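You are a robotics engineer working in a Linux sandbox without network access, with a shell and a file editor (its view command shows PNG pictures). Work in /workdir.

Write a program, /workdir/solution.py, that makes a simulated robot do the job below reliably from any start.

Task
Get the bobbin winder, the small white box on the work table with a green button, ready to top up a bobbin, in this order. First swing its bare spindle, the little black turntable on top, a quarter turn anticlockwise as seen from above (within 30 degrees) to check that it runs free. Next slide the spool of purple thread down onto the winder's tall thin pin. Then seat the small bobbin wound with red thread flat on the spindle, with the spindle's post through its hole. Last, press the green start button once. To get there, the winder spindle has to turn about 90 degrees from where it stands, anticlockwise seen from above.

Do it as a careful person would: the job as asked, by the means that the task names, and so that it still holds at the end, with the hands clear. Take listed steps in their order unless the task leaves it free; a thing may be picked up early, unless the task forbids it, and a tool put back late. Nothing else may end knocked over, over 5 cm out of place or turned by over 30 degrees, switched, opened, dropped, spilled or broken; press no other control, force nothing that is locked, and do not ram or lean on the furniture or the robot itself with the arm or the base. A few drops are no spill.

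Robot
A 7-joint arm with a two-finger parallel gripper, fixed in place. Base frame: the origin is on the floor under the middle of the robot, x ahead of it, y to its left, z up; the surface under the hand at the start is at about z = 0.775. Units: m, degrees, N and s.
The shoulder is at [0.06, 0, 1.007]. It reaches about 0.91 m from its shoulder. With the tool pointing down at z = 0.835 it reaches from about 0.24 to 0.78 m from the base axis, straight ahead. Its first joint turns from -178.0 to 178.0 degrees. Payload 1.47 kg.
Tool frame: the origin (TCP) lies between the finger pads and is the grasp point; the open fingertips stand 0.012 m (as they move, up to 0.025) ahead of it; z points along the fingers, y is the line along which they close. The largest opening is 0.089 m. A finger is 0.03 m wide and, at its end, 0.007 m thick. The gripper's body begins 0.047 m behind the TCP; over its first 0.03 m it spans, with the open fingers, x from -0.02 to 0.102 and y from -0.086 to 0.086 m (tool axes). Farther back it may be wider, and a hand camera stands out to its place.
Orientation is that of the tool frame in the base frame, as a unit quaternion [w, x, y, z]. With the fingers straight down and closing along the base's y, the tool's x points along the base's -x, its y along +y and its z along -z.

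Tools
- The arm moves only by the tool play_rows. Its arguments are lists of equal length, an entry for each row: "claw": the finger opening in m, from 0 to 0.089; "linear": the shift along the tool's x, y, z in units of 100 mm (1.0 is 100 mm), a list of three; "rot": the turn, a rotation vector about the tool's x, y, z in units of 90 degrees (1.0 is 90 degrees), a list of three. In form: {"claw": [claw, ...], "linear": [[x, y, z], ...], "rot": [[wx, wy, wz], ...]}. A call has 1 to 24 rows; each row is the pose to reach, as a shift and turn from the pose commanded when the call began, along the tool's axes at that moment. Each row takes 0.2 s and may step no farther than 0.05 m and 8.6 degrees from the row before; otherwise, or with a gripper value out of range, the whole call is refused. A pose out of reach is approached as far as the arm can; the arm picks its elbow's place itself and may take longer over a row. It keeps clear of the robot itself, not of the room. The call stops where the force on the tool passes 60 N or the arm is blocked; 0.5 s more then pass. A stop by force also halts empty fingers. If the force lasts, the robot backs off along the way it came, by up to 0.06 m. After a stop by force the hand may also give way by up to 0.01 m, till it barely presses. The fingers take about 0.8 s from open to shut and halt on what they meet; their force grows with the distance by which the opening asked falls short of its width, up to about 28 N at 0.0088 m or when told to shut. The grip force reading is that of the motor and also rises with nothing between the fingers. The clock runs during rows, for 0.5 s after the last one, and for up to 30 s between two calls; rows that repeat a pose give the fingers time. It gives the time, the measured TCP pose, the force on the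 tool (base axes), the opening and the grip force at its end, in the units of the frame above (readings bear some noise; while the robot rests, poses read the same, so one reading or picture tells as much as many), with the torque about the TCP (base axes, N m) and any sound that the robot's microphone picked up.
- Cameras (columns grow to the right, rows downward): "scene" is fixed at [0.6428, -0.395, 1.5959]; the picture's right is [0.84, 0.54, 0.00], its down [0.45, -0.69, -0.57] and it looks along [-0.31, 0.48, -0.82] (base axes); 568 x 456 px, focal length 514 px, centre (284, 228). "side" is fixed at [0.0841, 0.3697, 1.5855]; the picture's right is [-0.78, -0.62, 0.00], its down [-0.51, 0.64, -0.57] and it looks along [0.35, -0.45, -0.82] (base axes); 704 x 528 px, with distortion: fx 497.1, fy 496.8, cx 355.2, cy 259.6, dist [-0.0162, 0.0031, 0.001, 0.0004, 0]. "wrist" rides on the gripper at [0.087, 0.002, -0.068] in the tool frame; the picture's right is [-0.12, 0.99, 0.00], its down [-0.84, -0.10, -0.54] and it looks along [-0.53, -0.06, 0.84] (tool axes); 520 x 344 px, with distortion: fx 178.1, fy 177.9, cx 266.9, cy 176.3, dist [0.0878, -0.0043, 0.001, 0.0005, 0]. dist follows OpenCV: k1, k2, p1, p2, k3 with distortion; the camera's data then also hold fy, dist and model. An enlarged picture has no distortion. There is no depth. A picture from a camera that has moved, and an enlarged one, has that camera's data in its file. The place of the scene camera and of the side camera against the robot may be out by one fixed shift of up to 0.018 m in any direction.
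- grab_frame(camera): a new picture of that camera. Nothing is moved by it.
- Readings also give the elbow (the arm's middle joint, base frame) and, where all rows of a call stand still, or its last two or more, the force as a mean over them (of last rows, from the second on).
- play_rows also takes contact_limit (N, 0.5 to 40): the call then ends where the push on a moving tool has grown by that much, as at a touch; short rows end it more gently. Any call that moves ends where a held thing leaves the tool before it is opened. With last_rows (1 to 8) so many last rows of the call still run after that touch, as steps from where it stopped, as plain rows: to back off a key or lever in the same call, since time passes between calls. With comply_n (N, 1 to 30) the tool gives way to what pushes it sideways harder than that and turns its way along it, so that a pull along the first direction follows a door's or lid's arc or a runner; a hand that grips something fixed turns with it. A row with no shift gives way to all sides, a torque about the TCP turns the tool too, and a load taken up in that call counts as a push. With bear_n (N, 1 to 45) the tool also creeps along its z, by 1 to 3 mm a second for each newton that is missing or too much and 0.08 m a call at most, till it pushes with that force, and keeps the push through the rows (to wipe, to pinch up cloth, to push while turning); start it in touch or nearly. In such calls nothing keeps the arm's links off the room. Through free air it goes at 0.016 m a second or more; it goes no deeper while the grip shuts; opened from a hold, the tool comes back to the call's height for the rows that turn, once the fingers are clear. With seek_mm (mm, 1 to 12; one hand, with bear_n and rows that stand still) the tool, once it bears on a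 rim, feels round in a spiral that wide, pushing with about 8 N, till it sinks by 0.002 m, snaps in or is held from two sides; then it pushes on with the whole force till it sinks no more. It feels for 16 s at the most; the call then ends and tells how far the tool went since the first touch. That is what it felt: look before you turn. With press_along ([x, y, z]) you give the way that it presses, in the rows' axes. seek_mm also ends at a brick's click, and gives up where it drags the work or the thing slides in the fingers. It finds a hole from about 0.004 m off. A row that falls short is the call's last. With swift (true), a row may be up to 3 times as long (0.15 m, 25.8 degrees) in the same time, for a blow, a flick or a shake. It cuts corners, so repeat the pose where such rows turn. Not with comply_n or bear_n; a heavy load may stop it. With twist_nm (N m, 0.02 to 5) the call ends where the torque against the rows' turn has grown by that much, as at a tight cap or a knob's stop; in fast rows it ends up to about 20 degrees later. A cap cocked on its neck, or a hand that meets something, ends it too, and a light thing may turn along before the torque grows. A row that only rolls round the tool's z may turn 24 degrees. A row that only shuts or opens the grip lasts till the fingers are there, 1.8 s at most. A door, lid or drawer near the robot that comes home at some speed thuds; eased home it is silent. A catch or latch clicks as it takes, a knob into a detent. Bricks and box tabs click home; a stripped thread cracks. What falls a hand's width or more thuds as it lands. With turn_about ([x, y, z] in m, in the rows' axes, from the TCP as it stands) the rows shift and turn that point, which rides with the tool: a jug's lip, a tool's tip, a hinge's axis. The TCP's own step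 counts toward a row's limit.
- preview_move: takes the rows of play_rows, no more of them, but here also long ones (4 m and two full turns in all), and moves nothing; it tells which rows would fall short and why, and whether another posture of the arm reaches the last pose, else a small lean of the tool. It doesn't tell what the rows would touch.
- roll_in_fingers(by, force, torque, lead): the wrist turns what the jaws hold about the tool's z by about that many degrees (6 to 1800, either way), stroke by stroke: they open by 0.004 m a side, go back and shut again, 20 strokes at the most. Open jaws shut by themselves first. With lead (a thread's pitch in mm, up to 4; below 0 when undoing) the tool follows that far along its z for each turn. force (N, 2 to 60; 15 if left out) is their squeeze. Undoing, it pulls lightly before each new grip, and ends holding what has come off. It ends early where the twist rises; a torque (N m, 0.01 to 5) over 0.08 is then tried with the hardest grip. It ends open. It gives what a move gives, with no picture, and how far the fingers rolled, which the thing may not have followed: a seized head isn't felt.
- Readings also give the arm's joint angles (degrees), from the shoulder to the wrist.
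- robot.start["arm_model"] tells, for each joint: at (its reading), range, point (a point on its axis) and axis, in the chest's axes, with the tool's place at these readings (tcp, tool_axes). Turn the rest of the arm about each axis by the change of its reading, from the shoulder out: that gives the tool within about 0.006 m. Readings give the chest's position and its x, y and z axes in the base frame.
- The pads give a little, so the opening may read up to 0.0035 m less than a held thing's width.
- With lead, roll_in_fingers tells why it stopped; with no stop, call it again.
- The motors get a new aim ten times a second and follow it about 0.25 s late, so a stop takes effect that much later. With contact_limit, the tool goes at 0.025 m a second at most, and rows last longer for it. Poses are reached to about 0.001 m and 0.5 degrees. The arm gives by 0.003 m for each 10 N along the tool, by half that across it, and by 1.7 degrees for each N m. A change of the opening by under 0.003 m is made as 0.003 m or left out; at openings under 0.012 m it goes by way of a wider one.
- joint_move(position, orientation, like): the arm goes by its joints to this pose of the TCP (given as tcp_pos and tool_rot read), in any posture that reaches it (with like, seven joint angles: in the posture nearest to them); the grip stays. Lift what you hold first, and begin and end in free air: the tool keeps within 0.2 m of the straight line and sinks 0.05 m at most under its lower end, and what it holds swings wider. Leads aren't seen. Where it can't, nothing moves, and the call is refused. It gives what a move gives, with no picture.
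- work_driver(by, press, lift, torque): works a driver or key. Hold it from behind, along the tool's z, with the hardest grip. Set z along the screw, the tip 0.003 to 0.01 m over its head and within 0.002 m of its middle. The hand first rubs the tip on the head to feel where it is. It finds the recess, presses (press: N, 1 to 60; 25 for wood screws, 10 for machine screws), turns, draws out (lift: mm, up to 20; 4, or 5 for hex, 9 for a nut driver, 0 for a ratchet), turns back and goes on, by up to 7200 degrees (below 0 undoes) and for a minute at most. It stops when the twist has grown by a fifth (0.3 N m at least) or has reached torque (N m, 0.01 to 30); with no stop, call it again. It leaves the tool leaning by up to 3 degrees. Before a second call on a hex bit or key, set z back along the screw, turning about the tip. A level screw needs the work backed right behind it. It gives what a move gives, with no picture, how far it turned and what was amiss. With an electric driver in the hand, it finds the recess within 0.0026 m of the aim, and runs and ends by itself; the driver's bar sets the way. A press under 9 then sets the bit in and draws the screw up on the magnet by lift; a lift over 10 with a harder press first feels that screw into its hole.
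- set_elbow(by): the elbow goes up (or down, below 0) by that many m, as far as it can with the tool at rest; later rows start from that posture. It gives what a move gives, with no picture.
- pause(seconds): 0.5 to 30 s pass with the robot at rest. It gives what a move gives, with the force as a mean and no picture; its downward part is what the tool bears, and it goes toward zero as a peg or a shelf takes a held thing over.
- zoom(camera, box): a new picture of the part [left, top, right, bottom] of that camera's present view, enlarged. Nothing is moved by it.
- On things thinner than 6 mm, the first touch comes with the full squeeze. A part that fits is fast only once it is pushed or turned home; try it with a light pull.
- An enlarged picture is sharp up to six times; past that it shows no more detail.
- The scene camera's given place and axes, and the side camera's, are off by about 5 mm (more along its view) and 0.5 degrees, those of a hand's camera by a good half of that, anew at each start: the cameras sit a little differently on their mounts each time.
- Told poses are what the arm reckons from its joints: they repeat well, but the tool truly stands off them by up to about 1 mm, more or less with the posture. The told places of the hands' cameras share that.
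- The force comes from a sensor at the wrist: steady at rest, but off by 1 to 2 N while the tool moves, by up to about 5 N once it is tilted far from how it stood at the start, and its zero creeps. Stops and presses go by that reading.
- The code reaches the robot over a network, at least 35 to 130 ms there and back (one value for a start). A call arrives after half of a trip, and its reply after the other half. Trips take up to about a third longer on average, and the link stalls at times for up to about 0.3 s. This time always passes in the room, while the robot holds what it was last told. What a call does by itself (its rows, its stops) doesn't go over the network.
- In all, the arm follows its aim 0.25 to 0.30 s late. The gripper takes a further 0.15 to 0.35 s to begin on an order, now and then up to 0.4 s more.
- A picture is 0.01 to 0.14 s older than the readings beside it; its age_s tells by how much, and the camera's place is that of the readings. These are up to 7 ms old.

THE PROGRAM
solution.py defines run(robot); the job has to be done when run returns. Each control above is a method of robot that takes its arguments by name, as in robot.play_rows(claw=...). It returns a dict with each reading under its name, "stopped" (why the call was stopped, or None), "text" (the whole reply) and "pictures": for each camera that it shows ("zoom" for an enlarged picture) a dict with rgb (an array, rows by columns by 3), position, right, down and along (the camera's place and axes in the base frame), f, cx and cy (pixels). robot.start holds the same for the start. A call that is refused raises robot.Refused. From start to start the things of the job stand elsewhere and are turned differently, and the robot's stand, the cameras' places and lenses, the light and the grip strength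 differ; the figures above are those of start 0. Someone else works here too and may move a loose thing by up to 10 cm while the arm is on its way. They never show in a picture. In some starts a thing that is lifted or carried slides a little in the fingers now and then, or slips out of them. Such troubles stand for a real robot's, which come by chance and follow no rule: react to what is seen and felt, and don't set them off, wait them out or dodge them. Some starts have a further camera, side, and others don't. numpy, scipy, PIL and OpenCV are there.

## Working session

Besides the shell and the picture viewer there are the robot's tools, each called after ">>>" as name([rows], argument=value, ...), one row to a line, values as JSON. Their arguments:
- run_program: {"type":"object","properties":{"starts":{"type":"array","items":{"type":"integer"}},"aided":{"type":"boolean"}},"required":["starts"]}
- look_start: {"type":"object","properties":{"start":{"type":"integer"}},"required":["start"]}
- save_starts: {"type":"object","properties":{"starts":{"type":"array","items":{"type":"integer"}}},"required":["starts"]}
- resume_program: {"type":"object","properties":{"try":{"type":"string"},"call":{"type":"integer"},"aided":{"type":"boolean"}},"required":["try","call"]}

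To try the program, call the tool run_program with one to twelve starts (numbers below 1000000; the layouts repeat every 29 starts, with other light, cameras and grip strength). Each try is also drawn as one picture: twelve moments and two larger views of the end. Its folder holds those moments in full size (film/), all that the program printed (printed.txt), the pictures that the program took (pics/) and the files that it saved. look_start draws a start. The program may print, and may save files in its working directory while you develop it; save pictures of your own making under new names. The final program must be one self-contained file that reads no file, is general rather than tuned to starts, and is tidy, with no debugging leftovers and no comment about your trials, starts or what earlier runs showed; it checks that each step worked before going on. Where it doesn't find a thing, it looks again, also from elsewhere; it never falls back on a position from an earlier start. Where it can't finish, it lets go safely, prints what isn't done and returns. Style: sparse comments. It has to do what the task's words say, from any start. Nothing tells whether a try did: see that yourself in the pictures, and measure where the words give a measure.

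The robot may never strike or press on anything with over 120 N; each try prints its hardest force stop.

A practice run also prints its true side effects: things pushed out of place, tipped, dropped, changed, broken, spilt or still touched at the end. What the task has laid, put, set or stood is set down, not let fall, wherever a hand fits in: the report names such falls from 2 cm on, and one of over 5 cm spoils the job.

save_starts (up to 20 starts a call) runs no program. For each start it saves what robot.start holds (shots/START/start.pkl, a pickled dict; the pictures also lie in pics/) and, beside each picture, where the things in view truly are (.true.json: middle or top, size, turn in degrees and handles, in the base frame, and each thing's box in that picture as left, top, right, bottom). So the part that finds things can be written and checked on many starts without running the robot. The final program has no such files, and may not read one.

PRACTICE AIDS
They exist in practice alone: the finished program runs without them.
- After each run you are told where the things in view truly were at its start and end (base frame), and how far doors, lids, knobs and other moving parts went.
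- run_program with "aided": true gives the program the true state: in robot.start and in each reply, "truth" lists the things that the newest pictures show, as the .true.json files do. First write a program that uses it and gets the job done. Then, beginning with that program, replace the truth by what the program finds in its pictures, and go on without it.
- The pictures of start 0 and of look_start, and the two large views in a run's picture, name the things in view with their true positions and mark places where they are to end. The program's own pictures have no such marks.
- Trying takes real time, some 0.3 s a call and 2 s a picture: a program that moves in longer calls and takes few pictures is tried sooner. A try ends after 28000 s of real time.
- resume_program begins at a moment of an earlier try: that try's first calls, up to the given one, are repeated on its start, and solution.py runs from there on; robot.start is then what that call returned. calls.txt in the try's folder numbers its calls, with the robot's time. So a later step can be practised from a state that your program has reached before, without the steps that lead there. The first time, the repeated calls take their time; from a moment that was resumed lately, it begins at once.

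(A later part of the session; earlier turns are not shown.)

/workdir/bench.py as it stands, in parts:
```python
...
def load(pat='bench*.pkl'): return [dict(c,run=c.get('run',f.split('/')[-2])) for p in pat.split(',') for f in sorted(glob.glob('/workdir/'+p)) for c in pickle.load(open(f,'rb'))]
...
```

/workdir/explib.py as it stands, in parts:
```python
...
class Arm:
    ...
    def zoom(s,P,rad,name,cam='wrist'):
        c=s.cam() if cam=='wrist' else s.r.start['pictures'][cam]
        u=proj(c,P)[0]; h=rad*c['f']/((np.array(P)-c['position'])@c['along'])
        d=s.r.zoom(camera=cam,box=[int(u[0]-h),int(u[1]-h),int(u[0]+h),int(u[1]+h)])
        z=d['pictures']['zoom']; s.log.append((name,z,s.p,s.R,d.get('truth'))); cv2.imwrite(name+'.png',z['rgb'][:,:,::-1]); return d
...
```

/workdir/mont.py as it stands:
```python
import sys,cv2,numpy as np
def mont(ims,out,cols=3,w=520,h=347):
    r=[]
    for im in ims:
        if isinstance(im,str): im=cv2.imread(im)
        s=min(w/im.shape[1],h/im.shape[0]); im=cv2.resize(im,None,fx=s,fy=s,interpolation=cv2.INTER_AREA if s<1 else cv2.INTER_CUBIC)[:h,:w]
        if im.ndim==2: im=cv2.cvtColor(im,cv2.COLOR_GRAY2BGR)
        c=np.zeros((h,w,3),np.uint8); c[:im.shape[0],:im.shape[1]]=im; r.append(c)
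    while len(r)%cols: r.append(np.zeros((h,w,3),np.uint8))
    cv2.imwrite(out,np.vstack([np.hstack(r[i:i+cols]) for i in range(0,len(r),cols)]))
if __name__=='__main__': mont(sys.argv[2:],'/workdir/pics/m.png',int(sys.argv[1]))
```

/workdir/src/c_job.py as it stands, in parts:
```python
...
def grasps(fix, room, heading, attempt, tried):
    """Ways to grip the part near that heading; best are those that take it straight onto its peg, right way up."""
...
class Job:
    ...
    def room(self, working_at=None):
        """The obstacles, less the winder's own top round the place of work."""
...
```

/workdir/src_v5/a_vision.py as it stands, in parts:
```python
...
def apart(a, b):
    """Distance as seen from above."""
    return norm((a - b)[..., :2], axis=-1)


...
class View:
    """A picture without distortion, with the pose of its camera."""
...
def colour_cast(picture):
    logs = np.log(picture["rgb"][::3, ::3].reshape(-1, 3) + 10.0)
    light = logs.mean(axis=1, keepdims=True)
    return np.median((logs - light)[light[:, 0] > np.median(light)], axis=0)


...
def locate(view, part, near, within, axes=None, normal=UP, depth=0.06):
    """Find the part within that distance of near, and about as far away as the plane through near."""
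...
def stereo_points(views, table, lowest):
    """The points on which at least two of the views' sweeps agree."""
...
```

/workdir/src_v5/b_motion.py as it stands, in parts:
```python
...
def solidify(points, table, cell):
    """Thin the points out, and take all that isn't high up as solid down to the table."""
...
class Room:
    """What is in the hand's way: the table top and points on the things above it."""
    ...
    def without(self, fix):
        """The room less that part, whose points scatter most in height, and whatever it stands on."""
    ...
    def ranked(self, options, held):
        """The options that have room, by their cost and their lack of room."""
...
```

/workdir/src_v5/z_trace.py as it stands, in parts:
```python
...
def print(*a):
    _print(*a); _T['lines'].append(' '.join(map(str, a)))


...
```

View /workdir/runs/032_start24/film.png

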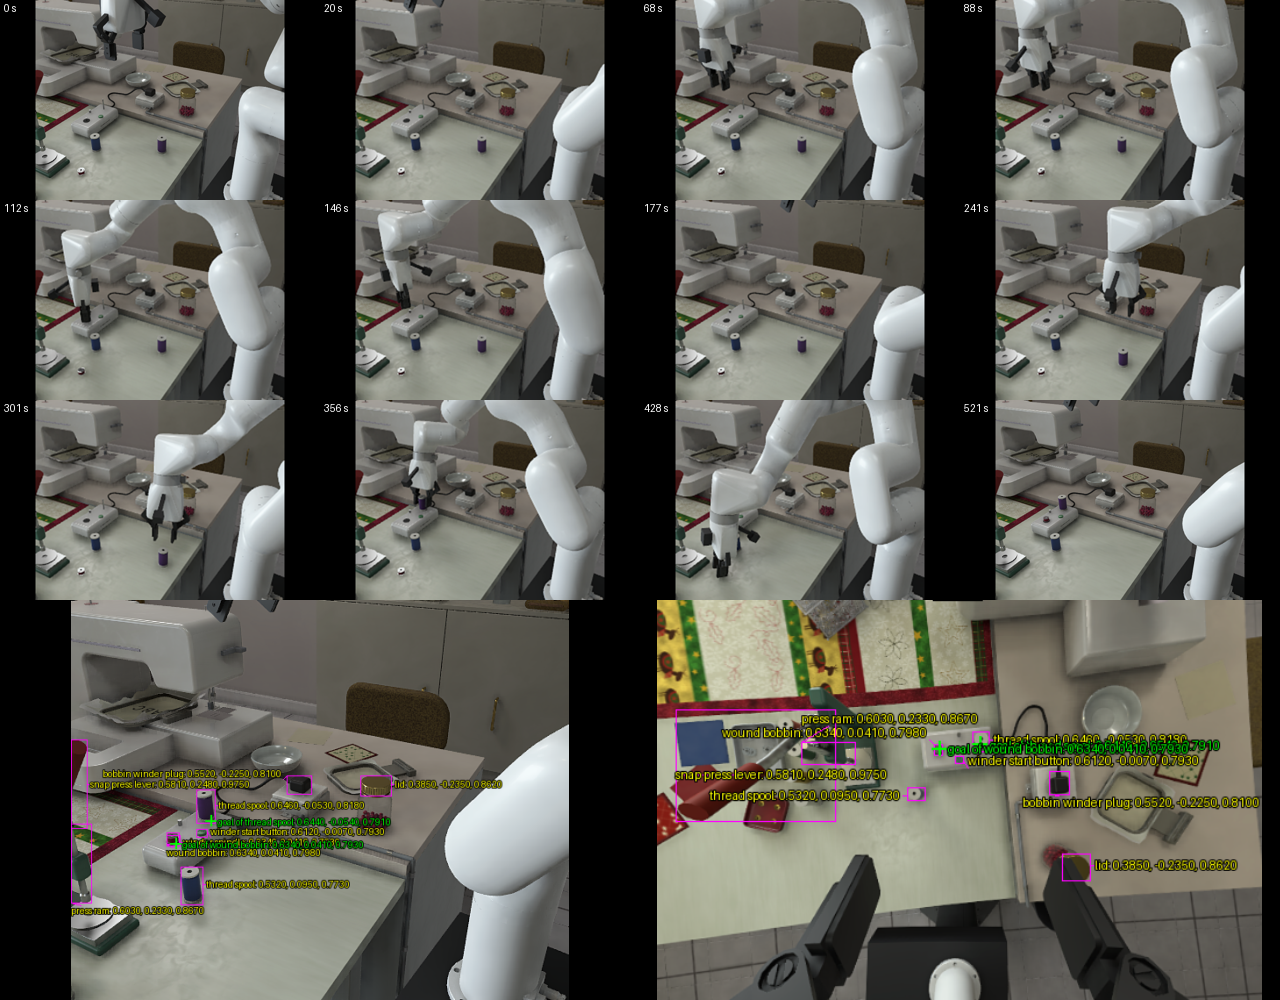

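```bash
cd /workdir && python3 - <<'E'
import cv2,glob
from mont import mont
ims=[]
def add(f,t):
    im=cv2.imread(f); cv2.putText(im,t,(5,34),0,1.2,(0,0,255),3); ims.append(im)
for r in sorted(glob.glob('runs/03[23]_*')):
    add(sorted(glob.glob(r+'/pics/*zoom.png'))[-1],r.split('start')[1])
for r,k in (('032_start23',-2),('033_start40417',-1)):
    fs=sorted(glob.glob(f'runs/{r}/pics/*.png')); idx=[i for i,f in enumerate(fs) if 'scene' in f]
    print(r,[fs[i][-13:] for i in idx])
    for f in fs[idx[k]-2:idx[k]]: add(f,r.split('start')[1]+':'+f.split('/')[-1][:3])
mont(ims,'pics/m.png',6,260,173)
print([f.split('/')[-1][:-4] for f in sorted(glob.glob('runs/033_start4777/pics/*.png'))][48:])
E
sed -n 205,262p runs/033_start4777/calls.txt | cut -c1-60 | grep -v "zoom\|grab" | head -20
```

```text
032_start23 ['000_scene.png', '002_scene.png', '125_scene.png', '166_scene.png', '245_scene.png']
033_start40417 ['000_scene.png', '002_scene.png', '124_scene.png', '205_scene.png', '251_scene.png']
['205_zoom', '206_scene', '207_zoom', '208_side', '209_zoom', '210_zoom', '218_wrist', '219_zoom', '221_wrist', '222_zoom', '224_wrist', '225_zoom', '227_wrist', '228_zoom', '230_wrist', '231_zoom', '238_zoom', '239_zoom', '243_scene', '244_zoom', '245_zoom', '246_zoom', '247_side', '248_zoom', '249_zoom', '257_wrist', '258_zoom', '260_wrist', '261_zoom', '263_wrist', '264_zoom', '266_wrist', '267_zoom', '269_wrist', '270_zoom', '277_zoom', '278_zoom', '287_zoom', '289_zoom', '301_zoom', '302_zoom', '309_zoom', '324_zoom', '328_zoom', '334_zoom']
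205 325.8 s play_rows
206 328.2 s play_rows
207 329.3 s play_rows
210 337.6 s pause
211 340.8 s play_rows
219 348.0 s preview_move
220 353.4 s play_rows
221 355.8 s play_rows
222 358.0 s play_rows
223 359.1 s play_rows
224 360.3 s play_rows
227 362.2 s play_rows
230 364.3 s play_rows
233 366.4 s play_rows
236 368.5 s play_rows
239 393.0 s preview_move
240 394.8 s play_rows
241 400.2 s play_rows
242 402.6 s play_rows
243 403.8 s play_rows
```

View /workdir/pics/m.png

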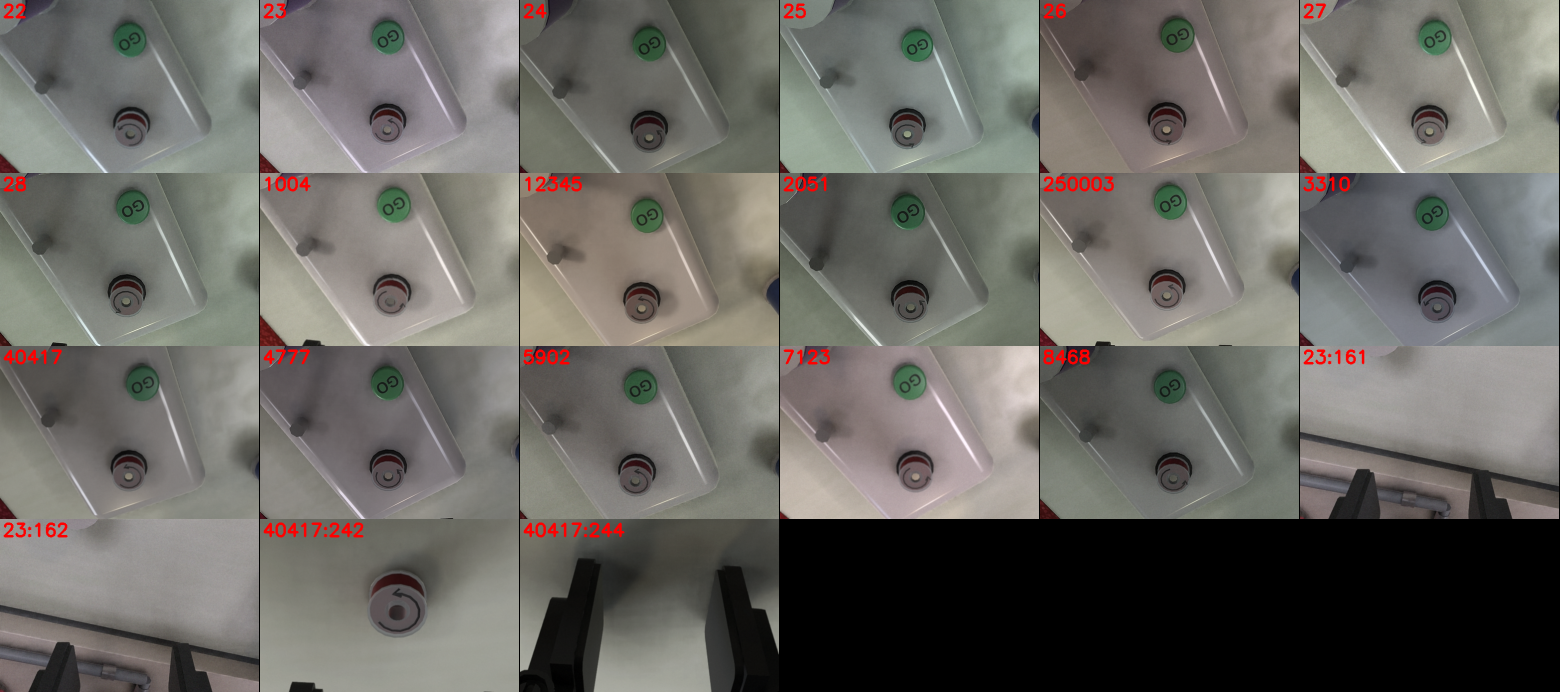

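```bash
cd /workdir && python3 - <<'E'
import cv2,glob,json
from mont import mont
ims=[]
for n in ('210_zoom','219_zoom','239_zoom','258_zoom','278_zoom','287_zoom'):
    f=f'runs/033_start4777/pics/{n}'
    im=cv2.imread(f+'.png'); cv2.putText(im,n,(5,34),0,1,(0,0,255),2); ims.append(im); print(n,json.load(open(f+'.json'))['position'])
mont(ims,'pics/m.png',3,400,266)
E
sed -n 203,212p runs/033_start4777/calls.txt; grep -h "go_to_best list[0-9][0-9][0-9][0-9]" runs/030_start21/trace.txt runs/030_start50/trace.txt runs/031_start79/trace.txt | cut -c1-150
```

```text
210_zoom [0.8624, 0.0581, 1.3786]
219_zoom [0.0052, 0.52, 1.3002]
239_zoom [-0.0568, 0.5308, 0.9244]
258_zoom [0.0059, 0.5201, 1.3011]
278_zoom [0.0808, 0.536, 0.9263]
287_zoom [-0.04, 0.5841, 0.8992]
203 318.1 s preview_move
204 320.3 s play_rows
205 325.8 s play_rows
206 328.2 s play_rows
207 329.3 s play_rows
208 329.4 s zoom
209 330.7 s zoom
210 337.6 s pause
211 340.8 s play_rows
212 340.8 s grab_frame
 141   - go_to_best list8370 = Opt(1.71 Pose([381.9 424.2 862.2] h176 l12.0) w44) clear 1.38 j[  56   24   -8  103   15   62 -135] t228.5 (4s)
 254   - go_to_best list1612 = Opt(-0.71 Pose([ 15.5 652.6 833.9] h234 l0.0) w34) clear 1.71 j[  87   44   10   75   -8   61 -136] t397.1 
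 139   - go_to_best list8370 = Opt(-1.41 Pose([352.6 426.9 846.5] h156 l0.0) w44) clear 1.41 j[  71   18  -16  115    7   47 -105] t212.2 
 266   - go_to_best list1612 = Opt(-0.72 Pose([ 15.3 652.5 833.7] h234 l0.0) w34) clear 1.59 j[  79   46   22   75  -18   62 -131] t388.4 
 326   - go_to_best list2632 = Opt(-0.96 Pose([100.9 456.  833.8] h-69 l0.0) w34) clear 3.27 j[ 88   9  -3 130   1  41 152] t518.7 
 161   - go_to_best list8370 = Opt(-0.80 Pose([353.5 426.8 855.5] h155 l0.0) w44) clear 1.56 j[  67   17  -12  115    4   48 -103] t270.7 
 196   - go_to_best list12690 = Opt(1.80 Pose([297.8 405.9 861.5] h104 l12.0) w44) clear 1.48 j[ 65   4  -8 134  16  35 -60] t345.5 (6s)
 272   - go_to_best list1612 = Opt(-0.72 Pose([ 14.8 653.5 832.8] h234 l0.0) w34) clear 2.02 j[  91   45    4   74   -4   61 -138] t481.0 
```

View /workdir/pics/m.png

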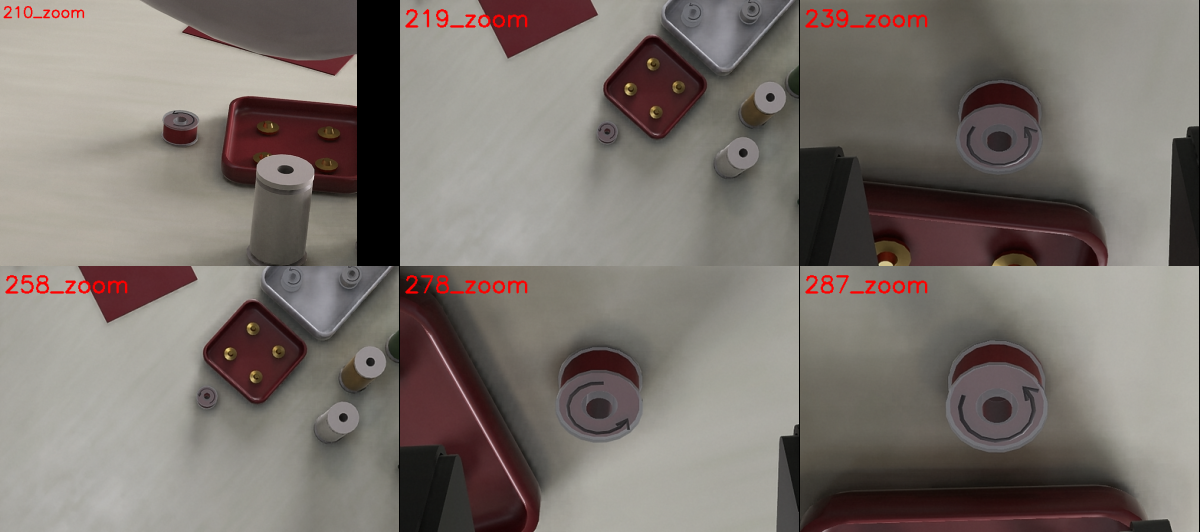

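```bash
cd /workdir && cat > t28.py <<'E'
import json,cv2,numpy as np, solution as S
np.set_printoptions(suppress=True,precision=1)
def pic(n):
    f=f'runs/033_start4777/pics/{n}'; d=json.load(open(f+'.json')); d['rgb']=cv2.imread(f+'.png')[:,:,::-1]; return d
cast=S.colour_cast(pic('000_wrist')); V=lambda n:S.View(pic(n),cast); P=np.array([.015,.653,.747]); table=.741
for n in ('238_zoom','239_zoom','277_zoom','278_zoom'):
    for dz in (0,.003,-.003):
        f=S.locate(V(n),S.BOBBIN,P+dz*S.UP,.01); print(n,f and (f.centre*1000,round(f.tilt,1),round(f.match,2)))
for ns,k in (((219,222,225,228,231),'239_zoom'),((258,261,264,267,270),'278_zoom')):
    fine=S.stereo_points([V(f'{n}_zoom') for n in ns],table,table-.15); coarse=S.stereo_points([V(f'{n-1}_wrist') for n in ns],table,-.1)
    coarse=coarse[coarse[:,2]>table+np.where(S.apart(coarse,P)>.09,.022,.07)]
    pts=np.vstack([S.solidify(coarse,table,.012),S.solidify(fine[fine[:,2]>table+.007],table,.003)])
    fix=S.locate(V(k),S.BOBBIN,P,.01); room=S.Room(table,pts).without(fix)
    near=room.points[S.apart(room.points,P)<.035]; print(len(near),near[:,2].max()-table, S.apart(near,P).min())
    print([(round(o.cost,1),round(o.poses[0].heading)) for _,o in zip(range(3),room.ranked(S.grasps(fix,room,-69,0,[]),None))])
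E
python3 t28.py; cat src/a_vision.py src/b_motion.py src/c_job.py | cmp - solution.py && echo final file unchanged
```

```text
238_zoom (array([ 17.2, 654.5, 740.8]), np.float64(0.3), np.float64(0.69))
238_zoom (array([ 17.2, 654.5, 740.8]), np.float64(0.3), np.float64(0.69))
238_zoom (array([ 17.2, 654.5, 740.8]), np.float64(0.3), np.float64(0.69))
239_zoom (array([ 16.4, 653.2, 742.7]), np.float64(0.3), np.float64(0.81))
239_zoom (array([ 16.4, 653.2, 742.7]), np.float64(0.3), np.float64(0.81))
239_zoom (array([ 16.4, 653.2, 742.7]), np.float64(0.3), np.float64(0.81))
277_zoom (array([ 15.6, 653.9, 742.4]), np.float64(0.1), np.float64(0.71))
277_zoom (array([ 15.6, 653.9, 742.4]), np.float64(0.1), np.float64(0.71))
277_zoom (array([ 15.6, 653.9, 742.4]), np.float64(0.1), np.float64(0.71))
278_zoom (array([ 15.8, 653.8, 742.5]), np.float64(0.2), np.float64(0.85))
278_zoom (array([ 15.8, 653.8, 742.5]), np.float64(0.2), np.float64(0.85))
278_zoom (array([ 15.8, 653.8, 742.5]), np.float64(0.2), np.float64(0.85))
54 0.15374817007875485 0.027141442963013747
[]
30 0.012018091945004028 0.027642246153233248
[(np.float64(-0.7), 234), (np.float64(-0.7), 224), (np.float64(-0.6), 234)]
final file unchanged
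```

```bash
cd /workdir && wc -l solution.py && python3 -m py_compile solution.py && echo compiled && cat src/a_vision.py src/b_motion.py src/c_job.py | diff -B -q - solution.py; ls -l --time-style=full-iso solution.py; grep -nE "open\(|truth|imwrite|\.save\(|pickle" solution.py | head
```

```text
1310 solution.py
compiled
-rw-r--r-- 1 agent agent 66678 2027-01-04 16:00:09.927133559 +0000 solution.py
```

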